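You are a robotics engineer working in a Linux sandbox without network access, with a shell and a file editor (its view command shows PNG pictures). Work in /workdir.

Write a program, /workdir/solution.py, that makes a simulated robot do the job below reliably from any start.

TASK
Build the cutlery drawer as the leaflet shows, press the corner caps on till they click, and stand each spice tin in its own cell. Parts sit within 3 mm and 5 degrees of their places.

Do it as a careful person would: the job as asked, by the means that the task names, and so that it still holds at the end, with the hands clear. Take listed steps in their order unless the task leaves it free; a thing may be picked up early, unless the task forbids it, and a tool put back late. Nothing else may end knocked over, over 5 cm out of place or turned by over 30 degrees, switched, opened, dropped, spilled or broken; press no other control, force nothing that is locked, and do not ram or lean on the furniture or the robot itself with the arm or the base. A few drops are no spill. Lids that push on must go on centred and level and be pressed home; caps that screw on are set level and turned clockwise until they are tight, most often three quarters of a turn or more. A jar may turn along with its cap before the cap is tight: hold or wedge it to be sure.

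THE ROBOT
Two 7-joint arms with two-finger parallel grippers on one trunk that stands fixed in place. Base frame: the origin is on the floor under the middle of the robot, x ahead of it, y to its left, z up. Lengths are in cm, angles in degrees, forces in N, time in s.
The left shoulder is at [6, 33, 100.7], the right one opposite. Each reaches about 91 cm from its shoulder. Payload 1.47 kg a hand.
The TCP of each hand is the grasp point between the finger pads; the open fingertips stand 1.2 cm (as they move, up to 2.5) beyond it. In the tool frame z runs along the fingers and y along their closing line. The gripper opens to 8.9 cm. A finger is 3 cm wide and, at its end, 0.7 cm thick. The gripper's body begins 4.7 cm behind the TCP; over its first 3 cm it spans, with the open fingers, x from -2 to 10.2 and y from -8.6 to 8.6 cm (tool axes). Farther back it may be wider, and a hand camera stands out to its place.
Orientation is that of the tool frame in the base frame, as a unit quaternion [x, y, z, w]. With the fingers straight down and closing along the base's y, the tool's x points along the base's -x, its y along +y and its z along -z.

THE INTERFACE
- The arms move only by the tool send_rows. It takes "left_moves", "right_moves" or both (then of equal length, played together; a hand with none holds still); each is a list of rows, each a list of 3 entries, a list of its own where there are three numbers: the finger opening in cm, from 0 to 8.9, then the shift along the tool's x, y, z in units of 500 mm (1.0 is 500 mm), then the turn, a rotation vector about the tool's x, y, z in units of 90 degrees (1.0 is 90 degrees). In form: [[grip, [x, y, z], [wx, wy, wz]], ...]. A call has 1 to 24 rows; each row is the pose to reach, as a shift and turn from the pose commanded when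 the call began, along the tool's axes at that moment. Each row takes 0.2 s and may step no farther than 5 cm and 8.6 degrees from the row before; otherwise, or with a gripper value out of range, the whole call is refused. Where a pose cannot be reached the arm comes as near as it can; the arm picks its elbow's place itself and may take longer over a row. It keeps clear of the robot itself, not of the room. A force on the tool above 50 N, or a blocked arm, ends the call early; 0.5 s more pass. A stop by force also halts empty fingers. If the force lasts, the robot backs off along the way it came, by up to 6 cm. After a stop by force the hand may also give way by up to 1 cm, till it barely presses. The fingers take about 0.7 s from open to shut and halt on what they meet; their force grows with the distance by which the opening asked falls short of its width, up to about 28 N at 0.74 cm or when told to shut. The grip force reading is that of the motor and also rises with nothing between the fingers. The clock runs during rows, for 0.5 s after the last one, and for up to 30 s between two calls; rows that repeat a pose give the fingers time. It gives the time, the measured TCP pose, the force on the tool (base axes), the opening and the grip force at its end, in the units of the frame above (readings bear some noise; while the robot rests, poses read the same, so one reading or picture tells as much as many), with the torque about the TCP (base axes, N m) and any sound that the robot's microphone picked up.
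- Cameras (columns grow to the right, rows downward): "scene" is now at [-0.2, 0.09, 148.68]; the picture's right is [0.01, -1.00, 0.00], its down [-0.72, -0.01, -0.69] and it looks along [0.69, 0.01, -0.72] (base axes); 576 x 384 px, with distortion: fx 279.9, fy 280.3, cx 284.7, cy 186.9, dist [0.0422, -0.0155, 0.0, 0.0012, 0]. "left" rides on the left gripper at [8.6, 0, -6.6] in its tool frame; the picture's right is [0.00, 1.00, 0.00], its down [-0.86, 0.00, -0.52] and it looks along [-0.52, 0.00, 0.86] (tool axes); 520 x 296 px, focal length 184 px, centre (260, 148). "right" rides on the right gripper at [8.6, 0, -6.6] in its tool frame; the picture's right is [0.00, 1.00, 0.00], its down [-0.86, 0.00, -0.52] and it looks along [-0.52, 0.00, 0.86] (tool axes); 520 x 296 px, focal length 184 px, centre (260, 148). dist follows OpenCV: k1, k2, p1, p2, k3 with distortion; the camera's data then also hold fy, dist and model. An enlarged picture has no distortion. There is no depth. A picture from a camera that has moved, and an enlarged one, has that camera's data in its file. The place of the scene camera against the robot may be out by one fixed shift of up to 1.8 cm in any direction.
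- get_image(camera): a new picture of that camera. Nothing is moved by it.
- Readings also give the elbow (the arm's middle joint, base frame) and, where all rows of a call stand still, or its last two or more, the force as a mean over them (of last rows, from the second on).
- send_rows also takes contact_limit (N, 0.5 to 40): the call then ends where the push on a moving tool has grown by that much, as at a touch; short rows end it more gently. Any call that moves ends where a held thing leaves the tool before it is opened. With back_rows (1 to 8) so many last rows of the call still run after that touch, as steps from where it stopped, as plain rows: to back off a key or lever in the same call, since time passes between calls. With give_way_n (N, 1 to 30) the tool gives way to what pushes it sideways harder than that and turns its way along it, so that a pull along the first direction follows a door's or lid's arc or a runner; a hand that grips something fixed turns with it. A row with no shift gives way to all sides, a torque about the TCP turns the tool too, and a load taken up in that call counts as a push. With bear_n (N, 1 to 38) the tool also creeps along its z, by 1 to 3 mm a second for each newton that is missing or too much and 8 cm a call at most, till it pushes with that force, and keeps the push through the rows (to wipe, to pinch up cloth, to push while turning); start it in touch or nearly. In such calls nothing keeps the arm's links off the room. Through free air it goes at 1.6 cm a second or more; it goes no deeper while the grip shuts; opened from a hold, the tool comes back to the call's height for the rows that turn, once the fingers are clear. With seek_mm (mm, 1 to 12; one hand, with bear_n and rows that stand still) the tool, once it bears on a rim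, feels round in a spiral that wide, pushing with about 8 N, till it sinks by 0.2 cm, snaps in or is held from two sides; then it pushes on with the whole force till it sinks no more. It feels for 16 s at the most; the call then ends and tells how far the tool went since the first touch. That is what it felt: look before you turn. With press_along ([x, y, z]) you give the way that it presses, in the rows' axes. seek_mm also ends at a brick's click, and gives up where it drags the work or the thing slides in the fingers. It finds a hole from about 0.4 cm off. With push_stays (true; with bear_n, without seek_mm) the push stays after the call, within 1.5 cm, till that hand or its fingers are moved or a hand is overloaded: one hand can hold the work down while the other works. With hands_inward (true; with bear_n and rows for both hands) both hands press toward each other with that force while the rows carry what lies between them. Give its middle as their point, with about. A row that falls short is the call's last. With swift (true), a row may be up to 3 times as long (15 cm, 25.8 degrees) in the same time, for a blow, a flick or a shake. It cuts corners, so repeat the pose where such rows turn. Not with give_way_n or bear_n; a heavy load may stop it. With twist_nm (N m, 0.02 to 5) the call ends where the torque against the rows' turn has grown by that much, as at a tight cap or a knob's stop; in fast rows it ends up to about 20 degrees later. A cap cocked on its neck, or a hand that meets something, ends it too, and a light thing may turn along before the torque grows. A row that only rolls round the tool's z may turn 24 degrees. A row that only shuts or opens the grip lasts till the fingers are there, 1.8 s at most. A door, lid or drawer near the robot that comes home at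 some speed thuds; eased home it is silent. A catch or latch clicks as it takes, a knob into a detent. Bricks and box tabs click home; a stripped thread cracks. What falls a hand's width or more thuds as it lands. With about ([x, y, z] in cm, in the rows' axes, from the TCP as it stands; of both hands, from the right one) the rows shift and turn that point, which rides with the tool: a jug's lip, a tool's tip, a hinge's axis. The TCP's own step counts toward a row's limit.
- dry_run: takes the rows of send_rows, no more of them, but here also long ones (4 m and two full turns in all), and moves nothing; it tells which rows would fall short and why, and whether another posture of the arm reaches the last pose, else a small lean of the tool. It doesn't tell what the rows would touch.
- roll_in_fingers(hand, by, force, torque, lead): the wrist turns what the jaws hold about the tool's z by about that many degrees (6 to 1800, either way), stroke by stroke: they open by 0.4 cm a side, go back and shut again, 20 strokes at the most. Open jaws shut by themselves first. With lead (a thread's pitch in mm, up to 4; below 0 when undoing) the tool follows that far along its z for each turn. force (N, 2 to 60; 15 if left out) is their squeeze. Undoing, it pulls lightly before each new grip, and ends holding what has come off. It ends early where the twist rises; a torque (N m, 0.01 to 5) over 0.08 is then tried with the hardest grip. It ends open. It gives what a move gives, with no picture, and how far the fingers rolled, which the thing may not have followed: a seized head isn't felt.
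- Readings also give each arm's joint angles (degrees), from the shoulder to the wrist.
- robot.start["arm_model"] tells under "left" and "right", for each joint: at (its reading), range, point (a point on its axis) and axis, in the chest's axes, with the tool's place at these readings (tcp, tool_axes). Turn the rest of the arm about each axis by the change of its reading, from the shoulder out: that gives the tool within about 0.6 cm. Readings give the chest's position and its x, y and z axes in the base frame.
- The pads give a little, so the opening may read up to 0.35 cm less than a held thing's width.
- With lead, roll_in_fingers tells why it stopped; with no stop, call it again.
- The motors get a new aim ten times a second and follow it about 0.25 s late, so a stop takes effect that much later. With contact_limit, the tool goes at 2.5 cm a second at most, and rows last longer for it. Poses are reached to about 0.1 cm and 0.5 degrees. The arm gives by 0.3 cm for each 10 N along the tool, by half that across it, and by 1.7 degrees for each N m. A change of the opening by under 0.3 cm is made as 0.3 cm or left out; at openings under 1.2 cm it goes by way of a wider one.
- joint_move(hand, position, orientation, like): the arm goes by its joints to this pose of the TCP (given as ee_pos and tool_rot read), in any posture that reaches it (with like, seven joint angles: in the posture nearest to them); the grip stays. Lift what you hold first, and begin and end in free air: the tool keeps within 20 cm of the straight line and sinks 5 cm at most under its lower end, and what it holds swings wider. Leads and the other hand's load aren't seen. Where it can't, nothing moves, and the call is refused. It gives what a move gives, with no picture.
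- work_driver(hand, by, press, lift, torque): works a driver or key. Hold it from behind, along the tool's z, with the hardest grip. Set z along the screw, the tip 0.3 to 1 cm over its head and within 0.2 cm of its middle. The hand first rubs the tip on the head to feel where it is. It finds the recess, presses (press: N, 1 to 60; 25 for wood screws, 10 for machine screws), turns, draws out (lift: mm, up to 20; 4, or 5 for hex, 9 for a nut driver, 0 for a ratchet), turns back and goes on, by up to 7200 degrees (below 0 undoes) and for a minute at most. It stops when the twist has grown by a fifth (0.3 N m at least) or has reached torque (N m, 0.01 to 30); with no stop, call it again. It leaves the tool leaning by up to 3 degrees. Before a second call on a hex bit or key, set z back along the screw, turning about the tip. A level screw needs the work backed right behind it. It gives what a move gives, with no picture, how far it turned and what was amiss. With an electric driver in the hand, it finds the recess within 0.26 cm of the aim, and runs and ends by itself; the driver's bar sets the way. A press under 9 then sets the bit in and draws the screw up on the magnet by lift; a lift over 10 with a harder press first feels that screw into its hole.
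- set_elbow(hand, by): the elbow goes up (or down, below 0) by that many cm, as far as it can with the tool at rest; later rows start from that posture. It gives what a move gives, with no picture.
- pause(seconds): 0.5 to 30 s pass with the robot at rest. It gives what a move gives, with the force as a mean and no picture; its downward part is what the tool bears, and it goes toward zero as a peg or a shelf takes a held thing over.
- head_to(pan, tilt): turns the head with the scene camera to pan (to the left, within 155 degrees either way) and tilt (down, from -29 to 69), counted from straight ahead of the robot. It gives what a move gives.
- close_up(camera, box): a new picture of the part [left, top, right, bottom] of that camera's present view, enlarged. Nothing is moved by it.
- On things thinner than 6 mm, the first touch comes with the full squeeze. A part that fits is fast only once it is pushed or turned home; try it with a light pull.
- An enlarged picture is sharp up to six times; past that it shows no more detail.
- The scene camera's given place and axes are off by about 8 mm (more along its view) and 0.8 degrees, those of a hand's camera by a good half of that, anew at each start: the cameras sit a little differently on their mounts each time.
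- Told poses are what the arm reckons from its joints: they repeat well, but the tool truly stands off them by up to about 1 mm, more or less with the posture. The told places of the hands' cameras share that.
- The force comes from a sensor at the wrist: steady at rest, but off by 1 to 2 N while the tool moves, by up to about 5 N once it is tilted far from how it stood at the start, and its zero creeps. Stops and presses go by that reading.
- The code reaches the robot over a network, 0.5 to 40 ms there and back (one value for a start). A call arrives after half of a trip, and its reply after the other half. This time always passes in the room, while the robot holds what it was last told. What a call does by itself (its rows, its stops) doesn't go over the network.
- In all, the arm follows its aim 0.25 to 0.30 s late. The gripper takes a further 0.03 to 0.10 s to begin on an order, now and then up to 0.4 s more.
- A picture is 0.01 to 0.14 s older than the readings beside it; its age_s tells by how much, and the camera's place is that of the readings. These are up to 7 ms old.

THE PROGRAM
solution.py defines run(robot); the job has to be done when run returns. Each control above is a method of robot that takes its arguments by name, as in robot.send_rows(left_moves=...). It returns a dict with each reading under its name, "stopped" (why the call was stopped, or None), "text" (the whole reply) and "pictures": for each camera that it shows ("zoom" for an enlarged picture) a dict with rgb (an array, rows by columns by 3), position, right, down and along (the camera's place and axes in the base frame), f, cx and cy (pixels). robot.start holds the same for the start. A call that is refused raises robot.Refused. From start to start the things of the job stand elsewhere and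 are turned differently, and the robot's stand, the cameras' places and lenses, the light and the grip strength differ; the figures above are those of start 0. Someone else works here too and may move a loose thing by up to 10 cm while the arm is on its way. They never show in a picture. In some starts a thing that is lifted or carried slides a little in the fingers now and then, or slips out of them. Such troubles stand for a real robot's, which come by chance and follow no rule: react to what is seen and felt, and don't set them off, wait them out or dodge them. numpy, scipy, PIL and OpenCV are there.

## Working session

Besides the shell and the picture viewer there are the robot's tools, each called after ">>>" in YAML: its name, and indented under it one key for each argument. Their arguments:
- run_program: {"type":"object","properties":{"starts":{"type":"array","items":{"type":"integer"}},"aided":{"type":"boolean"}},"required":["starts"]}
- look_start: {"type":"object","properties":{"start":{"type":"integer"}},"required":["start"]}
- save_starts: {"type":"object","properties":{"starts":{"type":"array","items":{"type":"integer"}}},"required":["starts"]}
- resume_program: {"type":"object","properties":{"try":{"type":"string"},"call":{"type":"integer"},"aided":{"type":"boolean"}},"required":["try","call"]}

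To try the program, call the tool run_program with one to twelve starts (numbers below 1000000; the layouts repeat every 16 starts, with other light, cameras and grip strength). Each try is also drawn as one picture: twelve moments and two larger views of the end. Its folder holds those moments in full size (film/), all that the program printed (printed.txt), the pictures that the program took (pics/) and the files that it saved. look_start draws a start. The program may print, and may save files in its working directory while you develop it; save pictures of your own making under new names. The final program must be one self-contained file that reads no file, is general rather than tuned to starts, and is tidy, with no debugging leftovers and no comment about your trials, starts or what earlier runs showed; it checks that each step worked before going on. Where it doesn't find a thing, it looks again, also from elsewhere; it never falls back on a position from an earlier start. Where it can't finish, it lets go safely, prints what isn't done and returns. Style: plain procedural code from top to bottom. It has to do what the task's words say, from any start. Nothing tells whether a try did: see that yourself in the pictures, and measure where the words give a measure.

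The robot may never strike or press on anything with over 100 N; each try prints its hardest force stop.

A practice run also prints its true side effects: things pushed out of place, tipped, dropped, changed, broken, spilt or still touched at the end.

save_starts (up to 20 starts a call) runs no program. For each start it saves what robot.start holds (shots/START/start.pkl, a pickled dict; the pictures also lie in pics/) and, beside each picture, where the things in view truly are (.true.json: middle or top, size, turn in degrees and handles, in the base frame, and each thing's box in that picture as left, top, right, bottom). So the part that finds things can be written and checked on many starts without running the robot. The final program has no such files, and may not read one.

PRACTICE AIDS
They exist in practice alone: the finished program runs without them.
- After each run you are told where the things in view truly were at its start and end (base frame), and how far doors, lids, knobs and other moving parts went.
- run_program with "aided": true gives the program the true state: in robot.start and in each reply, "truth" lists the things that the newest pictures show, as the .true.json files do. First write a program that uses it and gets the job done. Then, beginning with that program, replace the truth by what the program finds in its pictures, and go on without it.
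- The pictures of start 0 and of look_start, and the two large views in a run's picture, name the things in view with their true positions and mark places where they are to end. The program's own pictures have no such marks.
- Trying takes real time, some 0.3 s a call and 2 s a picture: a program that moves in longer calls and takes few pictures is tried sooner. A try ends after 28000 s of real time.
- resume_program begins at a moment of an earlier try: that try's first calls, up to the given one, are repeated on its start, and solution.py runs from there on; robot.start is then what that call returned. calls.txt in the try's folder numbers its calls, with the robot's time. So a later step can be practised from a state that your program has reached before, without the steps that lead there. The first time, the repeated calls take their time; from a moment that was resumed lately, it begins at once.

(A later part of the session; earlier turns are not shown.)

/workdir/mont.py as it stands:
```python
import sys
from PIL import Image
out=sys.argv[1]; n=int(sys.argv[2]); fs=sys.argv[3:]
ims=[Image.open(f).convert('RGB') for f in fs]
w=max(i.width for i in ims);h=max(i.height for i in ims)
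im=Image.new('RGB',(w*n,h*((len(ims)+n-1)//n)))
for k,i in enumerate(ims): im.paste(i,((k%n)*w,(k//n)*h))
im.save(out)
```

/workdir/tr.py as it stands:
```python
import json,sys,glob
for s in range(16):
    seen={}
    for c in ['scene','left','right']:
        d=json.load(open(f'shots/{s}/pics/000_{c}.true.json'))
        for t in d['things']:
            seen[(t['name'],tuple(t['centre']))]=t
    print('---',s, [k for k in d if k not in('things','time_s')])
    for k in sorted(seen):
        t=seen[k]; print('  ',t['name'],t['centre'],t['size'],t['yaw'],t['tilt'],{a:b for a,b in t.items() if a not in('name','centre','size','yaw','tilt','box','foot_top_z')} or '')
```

View /workdir/m1.png

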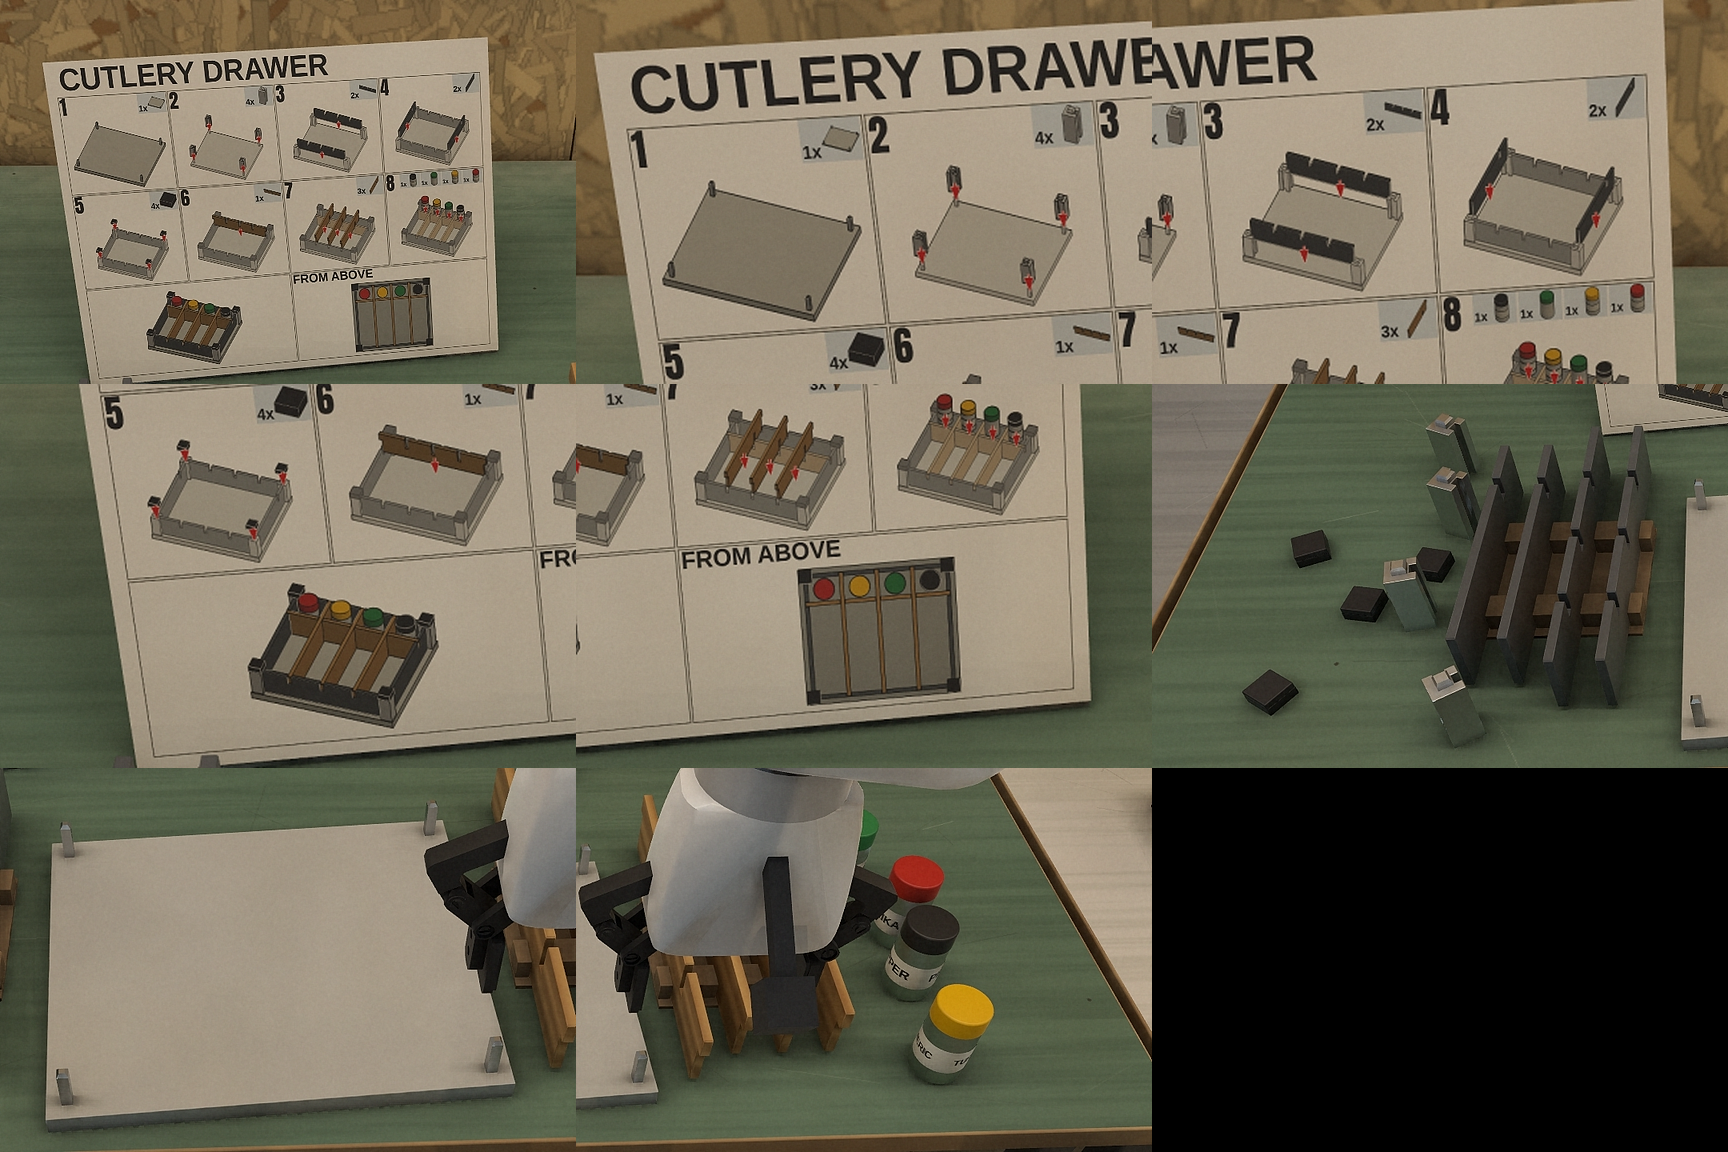

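```bash
cd /workdir
cat > xlib.py <<'E'
import numpy as np, pickle, time
from scipy.spatial.transform import Rotation as Rot
from scipy.optimize import least_squares
S={}
LOG=[]
def keep(r):
    for k,v in r.items():
        if k!='pictures': S[k]=v
    return r
def pose(h):
    return np.array(S[h+'_ee_pos'],float), Rot.from_quat(S[h+'_tool_rot']).as_matrix()
def ori(yaw,tilt,roll=0):
    return (Rot.from_euler('z',yaw,degrees=True)*Rot.from_euler('y',-tilt,degrees=True)*Rot.from_euler('x',180+roll,degrees=True)).as_matrix()
def rows_to(h,p,R,grip,step=4.0,astep=7.5):
    p0,R0=pose(h)
    d=R0.T@(np.array(p,float)-p0); w=Rot.from_matrix(R0.T@R).as_rotvec(degrees=True)
    n=int(max(1,np.ceil(np.linalg.norm(d)/step),np.ceil(np.linalg.norm(w)/astep)))
    return [[grip,list(d*k/n/50),list(w*k/n/90)] for k in range(1,n+1)]
def go(robot,h,p,R,grip=None,step=4.0,**kw):
    if grip is not None: S[h+'_grip']=grip
    g=S.get(h+'_grip',8.9)
    for _ in range(5):
        rows=rows_to(h,p,R,g,step)
        r=keep(robot.send_rows(**{h+'_moves':rows[:24]},**kw))
        if len(rows)<=24 or r['stopped']: break
    p1,R1=pose(h)
    print('go',h,np.round(p,2),'err',np.round(p1-p,2),np.round(Rot.from_matrix(R1@R.T).as_rotvec(degrees=True),2),r['stopped'],S[h+'_joint angles'],S[h+'_wrist_force'],S['time_s'])
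    return r
def grip(robot,h,g,n=1):
    S[h+'_grip']=g
    r=keep(robot.send_rows(**{h+'_moves':[[g,[0,0,0],[0,0,0]]]*n}))
    print('grip',h,g,S[h+'_opening'],S[h+'_gripper_force'],S[h+'_wrist_force'],S[h+'_wrist_torque'],r['stopped'])
    return r
def fk(h,q):
    m=S['arm_model'][h]; p=np.array(m['tcp']); R=np.array(m['tool_axes']).T
    for i in range(6,-1,-1):
        Q=Rot.from_rotvec(np.array(m['axis'][i])*np.radians(q[i]-m['at'][i])).as_matrix(); c=np.array(m['point'][i])
        p=c+Q@(p-c); R=Q@R
    return p+np.array(S['chest position']),R
def snap(robot,cam,box=None,tag=''):
    if box is None: r=robot.get_image(camera=cam); pic=r['pictures'][cam]
    else: r=robot.close_up(camera=cam,box=[float(b) for b in box]); pic=r['pictures']['zoom']
    d=dict(pic); d['cam']=cam; d['tag']=tag; d['box']=box; d['truth']=r.get('truth')
    if cam!='scene': d['tcp']=pose(cam); d['opening']=S[cam+'_opening']; d['q']=S[cam+'_joint angles']
    LOG.append(d)
    return d
CAMP=np.array([8.63,0.04,-6.65]); CAMR=np.array([[0,1,0],[-0.8572,0,-0.515],[-0.515,0,0.8572]]).T
def zoom_at(robot,h,P,z=6,tag=''):
    p,R=pose(h); c=(R@CAMR).T@(np.array(P)-p-R@CAMP)
    u=260+183.8*c[0]/c[2]; v=148+183.8*c[1]/c[2]; w=260/z; hh=148/z
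    u=np.clip(u,w,520-w); v=np.clip(v,hh,296-hh)
    return snap(robot,h,[u-w,v-hh,u+w,v+hh],tag)
def view(robot,h,P,yaw,tilt,dist,roll=0,grip=None):
    R=ori(yaw,tilt,roll); p=np.array(P)-dist*(R@CAMR[:,2])-R@CAMP
    return go(robot,h,p,R,grip)
def save(): pickle.dump(LOG,open('log.pkl','wb'))
def truth(name): return [t for t in S['truth0'] if name in t['name']]
def begin(robot):
    keep(robot.start); S['truth0']=robot.start.get('truth')
def face_out(robot,h):
    p,R=pose(h)
    go(robot,h,[p[0],p[1],106],R)
    s=S[h+" joints allow a turn about the tool's z of"]; print(s)
    sg=1 if abs(s[0])>abs(s[1]) else -1
    r=keep(robot.send_rows(**{h+'_moves':[[8.9,[0,0,0],[0,0,sg*2*k/9]] for k in range(1,10)]}))
    print(S[h+'_joint angles'],S[h+'_tool_rot'])
E
cat > x1.py <<'E'
def run(robot):
    begin(robot)
    try: main(robot)
    finally: save()
def main(robot):
    for h,sg in (('left',1),('right',-1)):
        face_out(robot,h)
        go(robot,h,[48,sg*40,102],ori(0,31))
    for tilt in (0,15,30,45,60):
        for x in range(70,100,1):
            rows=rows_to('left',[x,33,80],ori(0,tilt),8.9,step=5,astep=8)
            r=robot.dry_run(left_moves=rows)
            if 'short' in r['text']: print(tilt,x,r['text']); break
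    h='left'
    snap(robot,'scene')
    view(robot,h,[68,36,76],0,31,28); snap(robot,h)
    P=np.array(truth('corner post')[0]['centre']); P[2]=80
    view(robot,h,P,0,31,15); snap(robot,h); zoom_at(robot,h,P,4)
    view(robot,h,P,0,0,16); snap(robot,h); zoom_at(robot,h,P-[0,0,1],3)
    view(robot,h,P,-90,0,16); zoom_at(robot,h,P-[0,0,1],3)
    view(robot,h,P,90,0,16); zoom_at(robot,h,P-[0,0,1],3)
    view(robot,h,[69.5,26,80],-90,31,18); snap(robot,h); zoom_at(robot,h,[62,26,80],2); zoom_at(robot,h,[77,26,80],2)
    view(robot,h,[66,22,78],-90,0,22); snap(robot,h); zoom_at(robot,h,[62,22,78],2.5); zoom_at(robot,h,[77,22,78],2.5)
    F=truth('drawer floor')[0]; c=np.array(F['centre']); Q=Rot.from_euler('z',F['yaw']+90,degrees=True).as_matrix()
    P=c+Q@[-12.7,15.2,1]
    view(robot,h,P,0,31,15); zoom_at(robot,h,P,4)
    view(robot,h,P,-45,-25,15); zoom_at(robot,h,P,4)
    view(robot,h,P,0,-25,15); zoom_at(robot,h,P,4)
    view(robot,h,c,0,31,28); snap(robot,h)
    go(robot,h,[48,40,102],ori(0,31))
    h='right'
    view(robot,h,[68,-36,76],0,31,28); snap(robot,h)
    view(robot,h,[69.5,-28,80],90,31,18); snap(robot,h); zoom_at(robot,h,[62,-28,80],2); zoom_at(robot,h,[77,-28,80],2)
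    view(robot,h,[66,-24,78],90,0,22); snap(robot,h); zoom_at(robot,h,[62,-24,78],2.5); zoom_at(robot,h,[77,-24,78],2.5)
    view(robot,h,[66,-34,78],-90,0,24); snap(robot,h); zoom_at(robot,h,[62,-34,78],2.5); zoom_at(robot,h,[77,-34,78],2.5)
E
cat xlib.py x1.py > solution.py
```

```text
(no output)
```

>>> run_program:
  starts: [2]
  aided: true

```text
start 2: the program ran to its end; ended at 56 s after 148 calls; force stops 0; side effects: none; picture: runs/003_start2/film.png
truly, at the start (base frame, cm): drawer floor middle [68.3, -1.5, 76.5], turned -90.0 degrees; corner post middle [54.9, 36.2, 77.4], turned -82.0 degrees; corner post middle [61.9, 36.8, 77.4], turned -87.0 degrees; corner post middle [74.8, 37.2, 77.4], turned -84.0 degrees; corner post middle [80.3, 36.8, 77.4], turned -111.0 degrees; long drawer wall middle [69.5, 20.2, 77.4], turned 0.0 degrees; short drawer wall middle [69.5, 28.2, 77.4], turned 0.0 degrees; long drawer wall middle [69.5, 24.2, 77.4], turned 0.0 degrees; short drawer wall middle [69.5, 32.2, 77.4], turned 0.0 degrees; oak cross rail middle [69.5, -22.2, 77.4], turned 0.0 degrees; oak divider middle [69.5, -26.2, 77.4], turned 0.0 degrees; oak divider middle [69.5, -30.2, 77.4], turned 0.0 degrees; oak divider middle [69.5, -34.2, 77.4], turned 0.0 degrees; paprika tin middle [75.2, -41.3, 78.0], turned -94.0 degrees; turmeric tin middle [56.5, -44.5, 78.0], turned -106.0 degrees; basil tin middle [88.3, -36.1, 78.0], turned -73.0 degrees
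truly, at the end (base frame, cm): drawer floor middle [68.3, -1.5, 76.5], turned -90.0 degrees; corner post middle [54.9, 36.2, 77.4], turned -82.0 degrees; corner post middle [61.9, 36.8, 77.4], turned -87.0 degrees; corner post middle [74.8, 37.2, 77.4], turned -84.0 degrees; corner post middle [80.3, 36.8, 77.4], turned -111.0 degrees; long drawer wall middle [69.5, 20.2, 77.4], turned 0.0 degrees; short drawer wall middle [69.5, 28.2, 77.4], turned 0.0 degrees; long drawer wall middle [69.5, 24.2, 77.4], turned 0.0 degrees; short drawer wall middle [69.5, 32.2, 77.4], turned 0.0 degrees; oak cross rail middle [69.5, -22.2, 77.4], turned 0.0 degrees; oak divider middle [69.5, -26.2, 77.4], turned 0.0 degrees; oak divider middle [69.5, -30.2, 77.4], turned 0.0 degrees; oak divider middle [69.5, -34.2, 77.4], turned 0.0 degrees; paprika tin middle [75.2, -41.3, 78.0], turned -94.0 degrees; turmeric tin middle [56.5, -44.5, 78.0], turned -106.0 degrees; basil tin middle [88.3, -36.1, 78.0], turned -73.0 degrees
ast pose from here)
60 95 left hand would fall short: row 11 (row 11: the arm is stretched; short by 0.8 cm and 0.0 degrees; no clear posture reaches the last pose from here)
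go left [64.03 36.04 93.86] err [ 0.14 -0.04  0.  ] [ 0.03 -0.1  -0.11] None [-18.7, 7.5, 15.6, 126.4, 0.1, 15.4, -4.0] [-0.4, -0.8, 2.0] 13.0
go left [50.93 36.24 84.86] err [-0.09 -0.05  0.03] [ 0.03 -0.21 -0.11] None [-15.6, 0.1, 22.1, 150.4, 64.8, -3.6, -59.3] [0.1, -0.8, 2.0] 14.8
go left [54.51 36.24 87.07] err [ 0.04  0.09 -0.02] [-0.23  0.34  0.34] None [-30.3, 11.5, 27.2, 121.0, -6.7, 49.2, 1.1] [0.0, -0.1, -0.2] 16.9
go left [54.94 36.59 87.07] err [ 0.   -0.06 -0.05] [ 0.08  0.08 -0.16] None [-38.0, 13.2, 35.2, 120.3, -9.9, 49.4, -87.2] [0.0, -0.3, 0.0] 20.0
go left [54.86 35.81 87.07] err [0.05 0.32 0.08] [ 0.17 -0.33 50.23] None [-70.4, 90.1, 106.3, 114.1, -83.6, 104.9, -175.3] [0.1, -0.3, 0.1] 24.4
go left [69.54 29.97 87.86] err [ 0.   -0.15 -0.03] [-0.   -0.22 -0.19] None [-50.0, 91.1, 101.9, 74.6, -66.3, 87.7, -63.9] [-1.2, 1.6, 1.1] 28.5
go left [66.04 19.3  90.21] err [-0.02  0.03  0.04] [-0.16 -0.    0.16] None [-34.1, 73.5, 93.1, 79.4, -74.2, 95.9, -43.2] [0.3, -0.2, -0.2] 30.4
go left [51.63 13.74 82.36] err [-0.05  0.07  0.03] [ 0.03  0.04 -0.11] None [-56.7, 73.8, 90.5, 138.7, -110.5, 75.2, 88.3] [-0.2, -1.3, 2.1] 33.5
go left [56.9  12.45 83.51] err [ 0.03 -0.    0.  ] [0.1  0.08 0.17] None [-13.8, 74.4, 82.0, 70.1, -68.0, 112.7, 11.0] [0.7, 0.1, -0.6] 36.2
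go left [57.4  13.74 83.51] err [-0.   -0.02  0.01] [-0.22 -0.04  0.05] None [-23.3, 77.9, 85.4, 70.9, -58.2, 106.1, 49.7] [0.8, 1.1, -1.1] 38.0
go left [64.33 -1.46 94.36] err [ 0.04  0.06 -0.04] [ 0.03  0.15 -0.11] None [-18.4, 62.1, 85.1, 91.8, -92.1, 75.8, 76.0] [-0.4, -0.8, 1.8] 40.9
go left [ 48  40 102] err [ 0.06 -0.21 -0.05] [ 0.03  0.15 -0.11] None [-105.6, 82.4, 124.9, 141.4, -77.6, 81.3, 41.4] [-0.4, -0.9, 1.6] 44.6
go right [ 64.03 -35.96  93.86] err [0.1  0.07 0.14] [-0.11  0.26 -0.03] None [-49.8, 10.4, 46.5, 125.8, -16.6, 16.7, 8.7] [0.1, -0.3, 0.1] 46.2
go right [ 69.46 -31.97  87.86] err [-0.03 -0.02  0.  ] [ 0.41 -0.48  0.2 ] None [-48.6, 60.8, 64.6, 77.6, -22.4, 67.8, -83.5] [0.4, -0.2, -0.2] 49.3
go right [ 65.96 -21.3   90.21] err [ 0.13 -0.3  -0.18] [-0.32  0.   -0.32] None [-28.0, 44.1, 55.7, 84.0, -37.5, 71.8, -57.7] [0.6, -1.1, -0.4] 50.9
go right [ 66.04 -37.73  91.92] err [-0.04  0.32  0.09] [0.08 0.24 0.4 ] None [-22.2, 29.7, 23.1, 86.9, -12.2, 66.1, 92.8] [0.1, -0.1, 0.1] 56.4
```

```bash
cd /workdir; d=$(ls -d runs/* | tail -1); cat $d/printed.txt; ls $d $d/pics | grep -v json | tr '\n' ' '
```

```text
go left [ 33.16  62.43 106.  ] err [0.   0.   0.02] [0. 0. 0.] None [-55.6, -15.5, 7.2, 117.5, 2.0, 77.9, 130.9] [0.2, 0.2, -0.3] 0.8
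[360.0, -50.0]
[-32.3, -15.7, -12.9, 117.4, -3.7, 78.1, -44.3] [1.0, -0.003, -0.002, 0.0]
go left [ 48  40 102] err [0.17 0.06 0.1 ] [0.13 0.04 0.39] None [-19.1, -30.3, 7.7, 147.7, 17.5, 32.8, -23.2] [-0.4, -1.4, 1.6] 5.1
go right [ 51.71 -18.27 106.  ] err [0.03 0.   0.06] [ 0.11 -0.11 -0.11] None [-62.5, 28.9, 98.6, 100.0, -28.7, 85.2, -140.1] [0.2, -0.5, 0.1] 6.0
[360.0, -60.0]
[-57.0, 0.8, 75.4, 101.5, -0.9, 78.3, 18.7] [1.0, -0.001, 0.0, 0.001]
go right [ 48 -40 102] err [0.11 0.04 0.  ] [0.22 0.15 0.06] None [-41.4, -33.8, 27.7, 146.2, 37.0, 38.7, -37.8] [0.0, -0.3, 0.1] 11.1
0 79 left hand would fall short: row 8 (row 8: the arm is stretched; short by 0.6 cm and 0.0 degrees; no clear posture reaches the last pose from here; it does with the tool turned by [0.0, -15.0, 0.0] degrees about the base axes)
15 85 left hand would fall short: row 9 (row 9: the arm is stretched; short by 0.5 cm and 0.0 degrees; no clear posture reaches the last pose from here; it does with the tool turned by [0.0, -15.0, 0.0] degrees about the base axes)
30 90 left hand would fall short: row 10 (row 10: the arm is stretched; short by 0.4 cm and 0.0 degrees; no clear posture reaches the last pose from here)
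45 94 left hand would fall short: row 11 (row 11: the arm is stretched; short by 1.0 cm and 0.0 degrees; no clear posture reaches the last pose from here)
60 95 left hand would fall short: row 11 (row 11: the arm is stretched; short by 0.8 cm and 0.0 degrees; no clear posture reaches the last pose from here)
go left [64.03 36.04 93.86] err [ 0.14 -0.04  0.  ] [ 0.03 -0.1  -0.11] None [-18.7, 7.5, 15.6, 126.4, 0.1, 15.4, -4.0] [-0.4, -0.8, 2.0] 13.0
go left [50.93 36.24 84.86] err [-0.09 -0.05  0.03] [ 0.03 -0.21 -0.11] None [-15.6, 0.1, 22.1, 150.4, 64.8, -3.6, -59.3] [0.1, -0.8, 2.0] 14.8
go left [54.51 36.24 87.07] err [ 0.04  0.09 -0.02] [-0.23  0.34  0.34] None [-30.3, 11.5, 27.2, 121.0, -6.7, 49.2, 1.1] [0.0, -0.1, -0.2] 16.9
go left [54.94 36.59 87.07] err [ 0.   -0.06 -0.05] [ 0.08  0.08 -0.16] None [-38.0, 13.2, 35.2, 120.3, -9.9, 49.4, -87.2] [0.0, -0.3, 0.0] 20.0
go left [54.86 35.81 87.07] err [0.05 0.32 0.08] [ 0.17 -0.33 50.23] None [-70.4, 90.1, 106.3, 114.1, -83.6, 104.9, -175.3] [0.1, -0.3, 0.1] 24.4
go left [69.54 29.97 87.86] err [ 0.   -0.15 -0.03] [-0.   -0.22 -0.19] None [-50.0, 91.1, 101.9, 74.6, -66.3, 87.7, -63.9] [-1.2, 1.6, 1.1] 28.5
go left [66.04 19.3  90.21] err [-0.02  0.03  0.04] [-0.16 -0.    0.16] None [-34.1, 73.5, 93.1, 79.4, -74.2, 95.9, -43.2] [0.3, -0.2, -0.2] 30.4
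go left [51.63 13.74 82.36] err [-0.05  0.07  0.03] [ 0.03  0.04 -0.11] None [-56.7, 73.8, 90.5, 138.7, -110.5, 75.2, 88.3] [-0.2, -1.3, 2.1] 33.5
go left [56.9  12.45 83.51] err [ 0.03 -0.    0.  ] [0.1  0.08 0.17] None [-13.8, 74.4, 82.0, 70.1, -68.0, 112.7, 11.0] [0.7, 0.1, -0.6] 36.2
go left [57.4  13.74 83.51] err [-0.   -0.02  0.01] [-0.22 -0.04  0.05] None [-23.3, 77.9, 85.4, 70.9, -58.2, 106.1, 49.7] [0.8, 1.1, -1.1] 38.0
go left [64.33 -1.46 94.36] err [ 0.04  0.06 -0.04] [ 0.03  0.15 -0.11] None [-18.4, 62.1, 85.1, 91.8, -92.1, 75.8, 76.0] [-0.4, -0.8, 1.8] 40.9
go left [ 48  40 102] err [ 0.06 -0.21 -0.05] [ 0.03  0.15 -0.11] None [-105.6, 82.4, 124.9, 141.4, -77.6, 81.3, 41.4] [-0.4, -0.9, 1.6] 44.6
go right [ 64.03 -35.96  93.86] err [0.1  0.07 0.14] [-0.11  0.26 -0.03] None [-49.8, 10.4, 46.5, 125.8, -16.6, 16.7, 8.7] [0.1, -0.3, 0.1] 46.2
go right [ 69.46 -31.97  87.86] err [-0.03 -0.02  0.  ] [ 0.41 -0.48  0.2 ] None [-48.6, 60.8, 64.6, 77.6, -22.4, 67.8, -83.5] [0.4, -0.2, -0.2] 49.3
go right [ 65.96 -21.3   90.21] err [ 0.13 -0.3  -0.18] [-0.32  0.   -0.32] None [-28.0, 44.1, 55.7, 84.0, -37.5, 71.8, -57.7] [0.6, -1.1, -0.4] 50.9
go right [ 66.04 -37.73  91.92] err [-0.04  0.32  0.09] [0.08 0.24 0.4 ] None [-22.2, 29.7, 23.1, 86.9, -12.2, 66.1, 92.8] [0.1, -0.1, 0.1] 56.4
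runs/003_start2: calls.txt film film.png log.pkl pics printed.txt solution.py  runs/003_start2/pics: 000_left.png 000_right.png 000_scene.png 107_scene.png 109_left.png 111_left.png 112_zoom.png 115_left.png 116_zoom.png 118_zoom.png 121_zoom.png 123_left.png 124_zoom.png 125_zoom.png 128_left.png 129_zoom.png 130_zoom.png 132_zoom.png 135_zoom.png 137_zoom.png 139_left.png 143_right.png 145_right.png 146_zoom.png 147_zoom.png 150_right.png 151_zoom.png 152_zoom.png 155_right.png 156_zoom.png 157_zoom.png 
```

```bash
cd /workdir; d=runs/003_start2/pics; python3 mont.py m1.png 3 $d/{109_left,111_left,112_zoom,116_zoom,118_zoom,121_zoom,132_zoom,135_zoom,137_zoom,139_left,143_right,107_scene}.png; python3 mont.py m2.png 3 $d/{123_left,124_zoom,125_zoom,128_left,129_zoom,130_zoom,145_right,146_zoom,147_zoom,150_right,151_zoom,152_zoom,155_right,156_zoom,157_zoom}.png; cat $d/112_zoom.json; file $d/112_zoom.png
```

```text
{"position": [54.69, 36.13, 95.1], "right": [-0.0026, -1.0, 0.0002], "down": [-1.0, 0.0026, -0.0006], "along": [0.0006, -0.0002, -1.0], "f": 735.2, "cx": 262.8, "cy": 151.2, "age_s": 0.1}bash: file: command not found
```

View /workdir/m1.png

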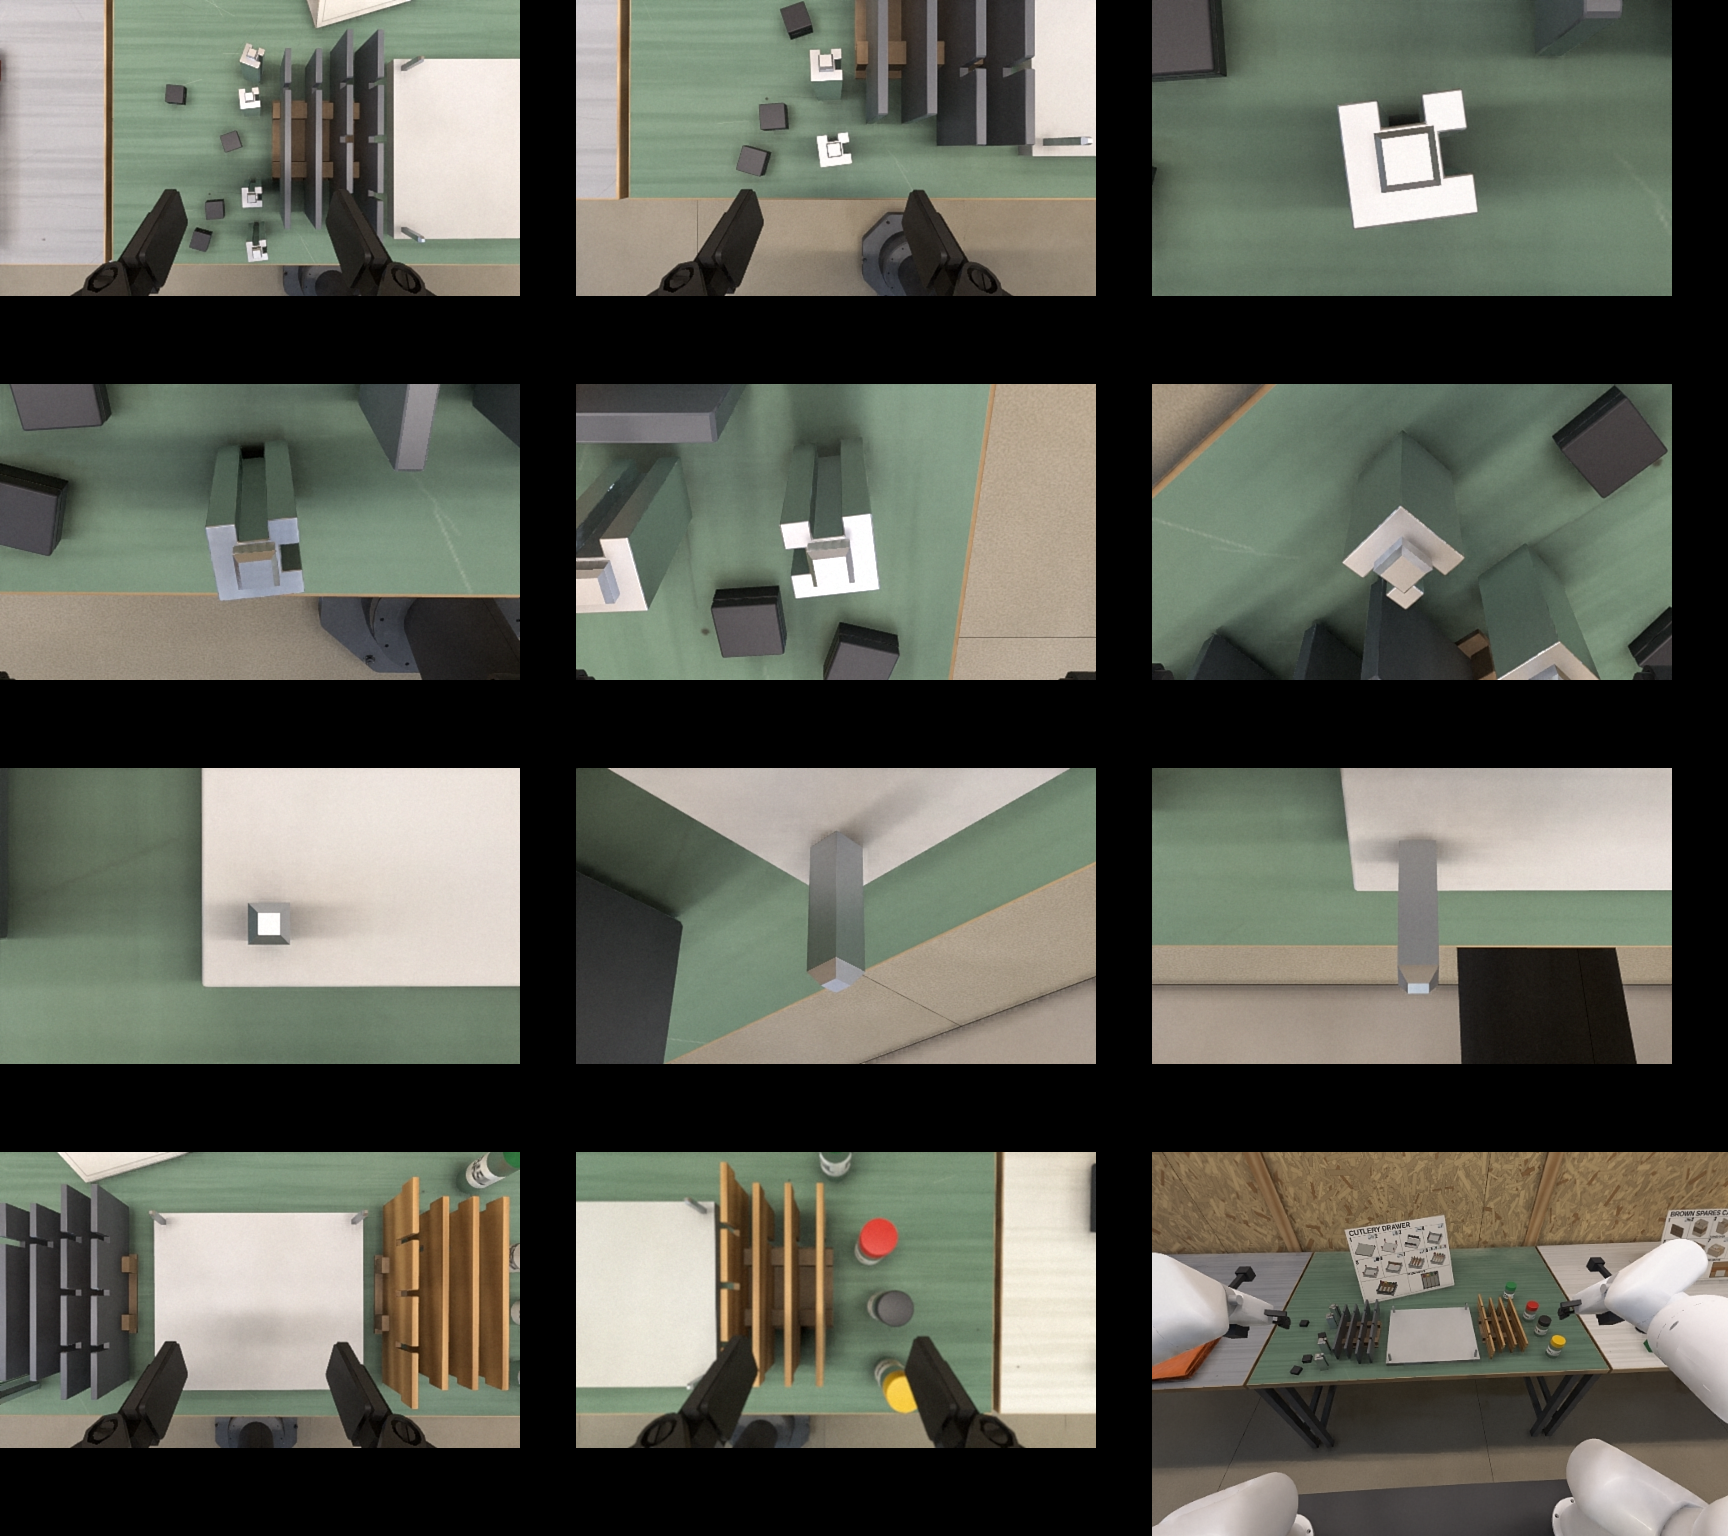

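View /workdir/m2.png

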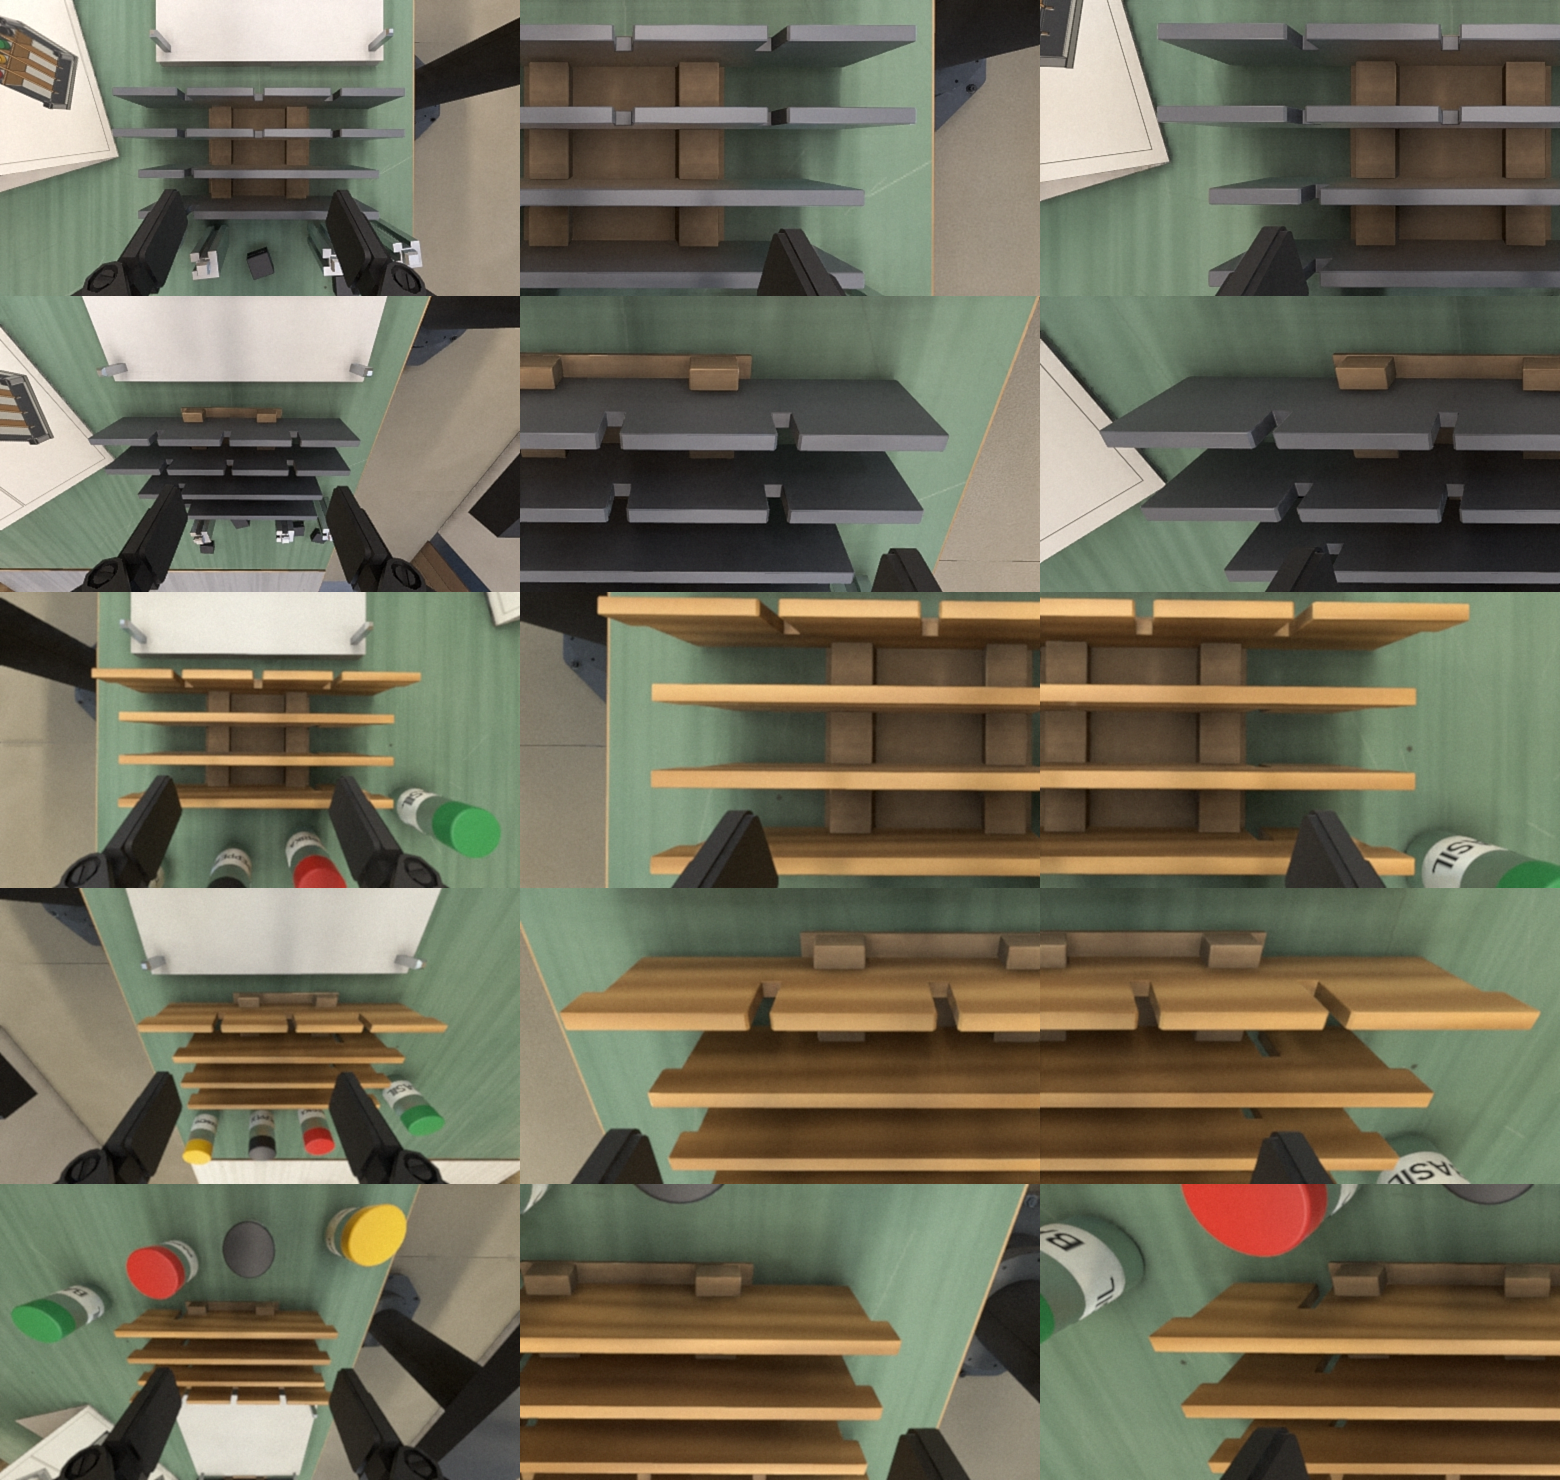

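```bash
cd /workdir
python3 tr.py | grep floor | cut -c1-70; python3 tr.py | grep -E "post" | awk '{print $3,$4,$9}' | tr -d '[,' | sort -n | tail -22 | tr '\n' ';'; echo; python3 tr.py | grep -E "tin" | awk '{print $3,$4,$1}' | tr -d '[,' | sort -n | tail -18 | tr '\n' ';'; echo;  python3 tr.py | grep -E "wall|oak" | sort | uniq -c
cat > x2.py <<'E'
def run(robot):
    begin(robot)
    try: main(robot)
    finally: save()
def both(robot,T,g,step=1.0,**kw):
    n=max(len(rows_to(h,*T[h],g,step)) for h in T); a={}
    for h in T:
        last=rows_to(h,*T[h],g)[-1]
        a[h+'_moves']=[[g,list(np.array(last[1])*k/n),list(np.array(last[2])*k/n)] for k in range(1,n+1)]
    r=keep(robot.send_rows(**a,**kw))
    print('both',r['stopped'],[(S[h+'_ee_pos'],S[h+'_wrist_force'],S[h+'_opening']) for h in T])
def main(robot):
    for h,sg in (('left',1),('right',-1)):
        face_out(robot,h)
        go(robot,h,[50,sg*30,100],ori(0,20))
    go(robot,'left',[52,10,96],ori(0,0),grip=2.6)
    view(robot,'right',[52,10,99],90,110,28); snap(robot,'right'); zoom_at(robot,'right',[54,10,100],2)
    go(robot,'left',[52,10,96],ori(90,0),grip=2.6); zoom_at(robot,'right',[52,10,100],2)
    grip(robot,'left',6.0); zoom_at(robot,'right',[52,10,100],2)
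    for h,sg in (('left',1),('right',-1)):
        go(robot,h,[50,sg*25,98],ori(0,10))
    F=truth('drawer floor')[0]; c=np.array(F['centre']); yaw=F['yaw']+90
    def T(c,yaw,z):
        Q=Rot.from_euler('z',yaw,degrees=True).as_matrix()
        return {h:(np.array([c[0],c[1],z])+Q@[-12.5,15*sg,0],ori(yaw,0)) for h,sg in (('left',1),('right',-1))}
    both(robot,T(c,yaw,84),3.0,4)
    both(robot,T(c,yaw,78.8),3.0,1,contact_limit=5)
    both(robot,T(c,yaw,78.8),0.0)
    both(robot,T(c,yaw,78.8),0.0)
    for k in range(1,4):
        both(robot,T(c+[-1.4*k,0,0],yaw+3*k,78.8),0.0,0.4,contact_limit=25)
    both(robot,{h:pose(h) for h in ('left','right')},3.0)
    both(robot,{h:(pose(h)[0]+[0,0,12],pose(h)[1]) for h in ('left','right')},3.0,3)
E
cat xlib.py x2.py > solution.py
```

```text
   drawer floor [68.7, -1.2, 76.5] [33.0, 28.0, 5.0] -91.0 0 
   drawer floor [69.3, -1.0, 76.5] [33.0, 28.0, 5.0] -80.0 0 
   drawer floor [68.3, -1.5, 76.5] [33.0, 28.0, 5.0] -90.0 0 
   drawer floor [65.8, -1.4, 76.5] [33.0, 28.0, 5.0] -87.0 0 
   drawer floor [66.4, -0.8, 76.5] [33.0, 28.0, 5.0] -84.0 0 
   drawer floor [69.4, -0.5, 76.5] [33.0, 28.0, 5.0] -87.0 0 
   drawer floor [68.2, -1.2, 76.5] [33.0, 28.0, 5.0] -89.0 0 
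   drawer floor [68.3, -2.4, 76.5] [33.0, 28.0, 5.0] -88.0 0 
   drawer floor [68.0, -1.0, 76.5] [33.0, 28.0, 5.0] -93.0 0 
   drawer floor [68.4, -1.4, 76.5] [33.0, 28.0, 5.0] -89.0 0 
   drawer floor [65.0, 0.1, 76.5] [33.0, 28.0, 5.0] -91.0 0 
   drawer floor [66.6, 0.4, 76.5] [33.0, 28.0, 5.0] -96.0 0 
   drawer floor [66.2, -2.0, 76.5] [33.0, 28.0, 5.0] -86.0 0 
   drawer floor [67.0, -1.7, 76.5] [33.0, 28.0, 5.0] -92.0 0 
   drawer floor [67.0, -0.8, 76.5] [33.0, 28.0, 5.0] -96.0 0 
   drawer floor [68.5, -0.7, 76.5] [33.0, 28.0, 5.0] -82.0 0 
75.4 37.5 -93.0;75.6 37.6 -80.0;75.7 38.0 -102.0;75.8 38.1 -76.0;76.6 38.4 -82.0;76.9 36.6 -112.0;77.2 37.3 -96.0;80.3 36.8 -111.0;84.7 30.9 -105.0;84.7 38.4 -114.0;84.8 37.4 -74.0;85.1 34.4 -95.0;85.5 38.7 -65.0;86.1 35.2 -116.0;86.2 28.8 -74.0;87.3 35.1 -65.0;87.5 38.7 -60.0;87.9 35.9 -78.0;88.5 39.4 -107.0;90.9 38.1 -55.0;91.8 24.8 -58.0;92.4 29.8 -123.0;
74.5 -46.9 paprika;75.2 -41.3 paprika;75.2 -43.2 paprika;78.5 -40.3 basil;82.8 -45.6 basil;84.8 -44.2 basil;85.0 -40.7 basil;85.5 -41.9 basil;85.5 -45.2 basil;85.7 -44.9 basil;87.1 -31.1 basil;87.8 -41.0 basil;88.0 -31.3 basil;88.3 -36.1 basil;89.6 -41.4 basil;89.8 -33.6 basil;90.7 -39.8 basil;91.5 -34.9 basil;
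     16    long drawer wall [69.5, 20.2, 77.4] [28.5, 0.8, 6.0] 0.0 0 
     16    long drawer wall [69.5, 24.2, 77.4] [28.5, 0.8, 6.0] 0.0 0 
     16    oak cross rail [69.5, -22.2, 77.4] [30.8, 0.8, 6.0] 0.0 0 
      1    oak divider [68.7, -30.2, 77.4] [25.8, 0.8, 6.0] -1.0 0 
     16    oak divider [69.5, -26.2, 77.4] [25.8, 0.8, 6.0] 0.0 0 
     15    oak divider [69.5, -30.2, 77.4] [25.8, 0.8, 6.0] 0.0 0 
     14    oak divider [69.5, -34.2, 77.4] [25.8, 0.8, 6.0] 0.0 0 
      1    oak divider [69.7, -34.2, 77.4] [25.8, 0.8, 6.0] -1.0 0 
      1    oak divider [70.1, -34.2, 77.4] [25.8, 0.8, 6.0] 1.0 0 
     16    short drawer wall [69.5, 28.2, 77.4] [23.5, 0.8, 6.0] 0.0 0 
     15    short drawer wall [69.5, 32.2, 77.4] [23.5, 0.8, 6.0] 0.0 0 
      1    short drawer wall [70.1, 32.2, 77.4] [23.5, 0.8, 6.0] -1.0 0 
```

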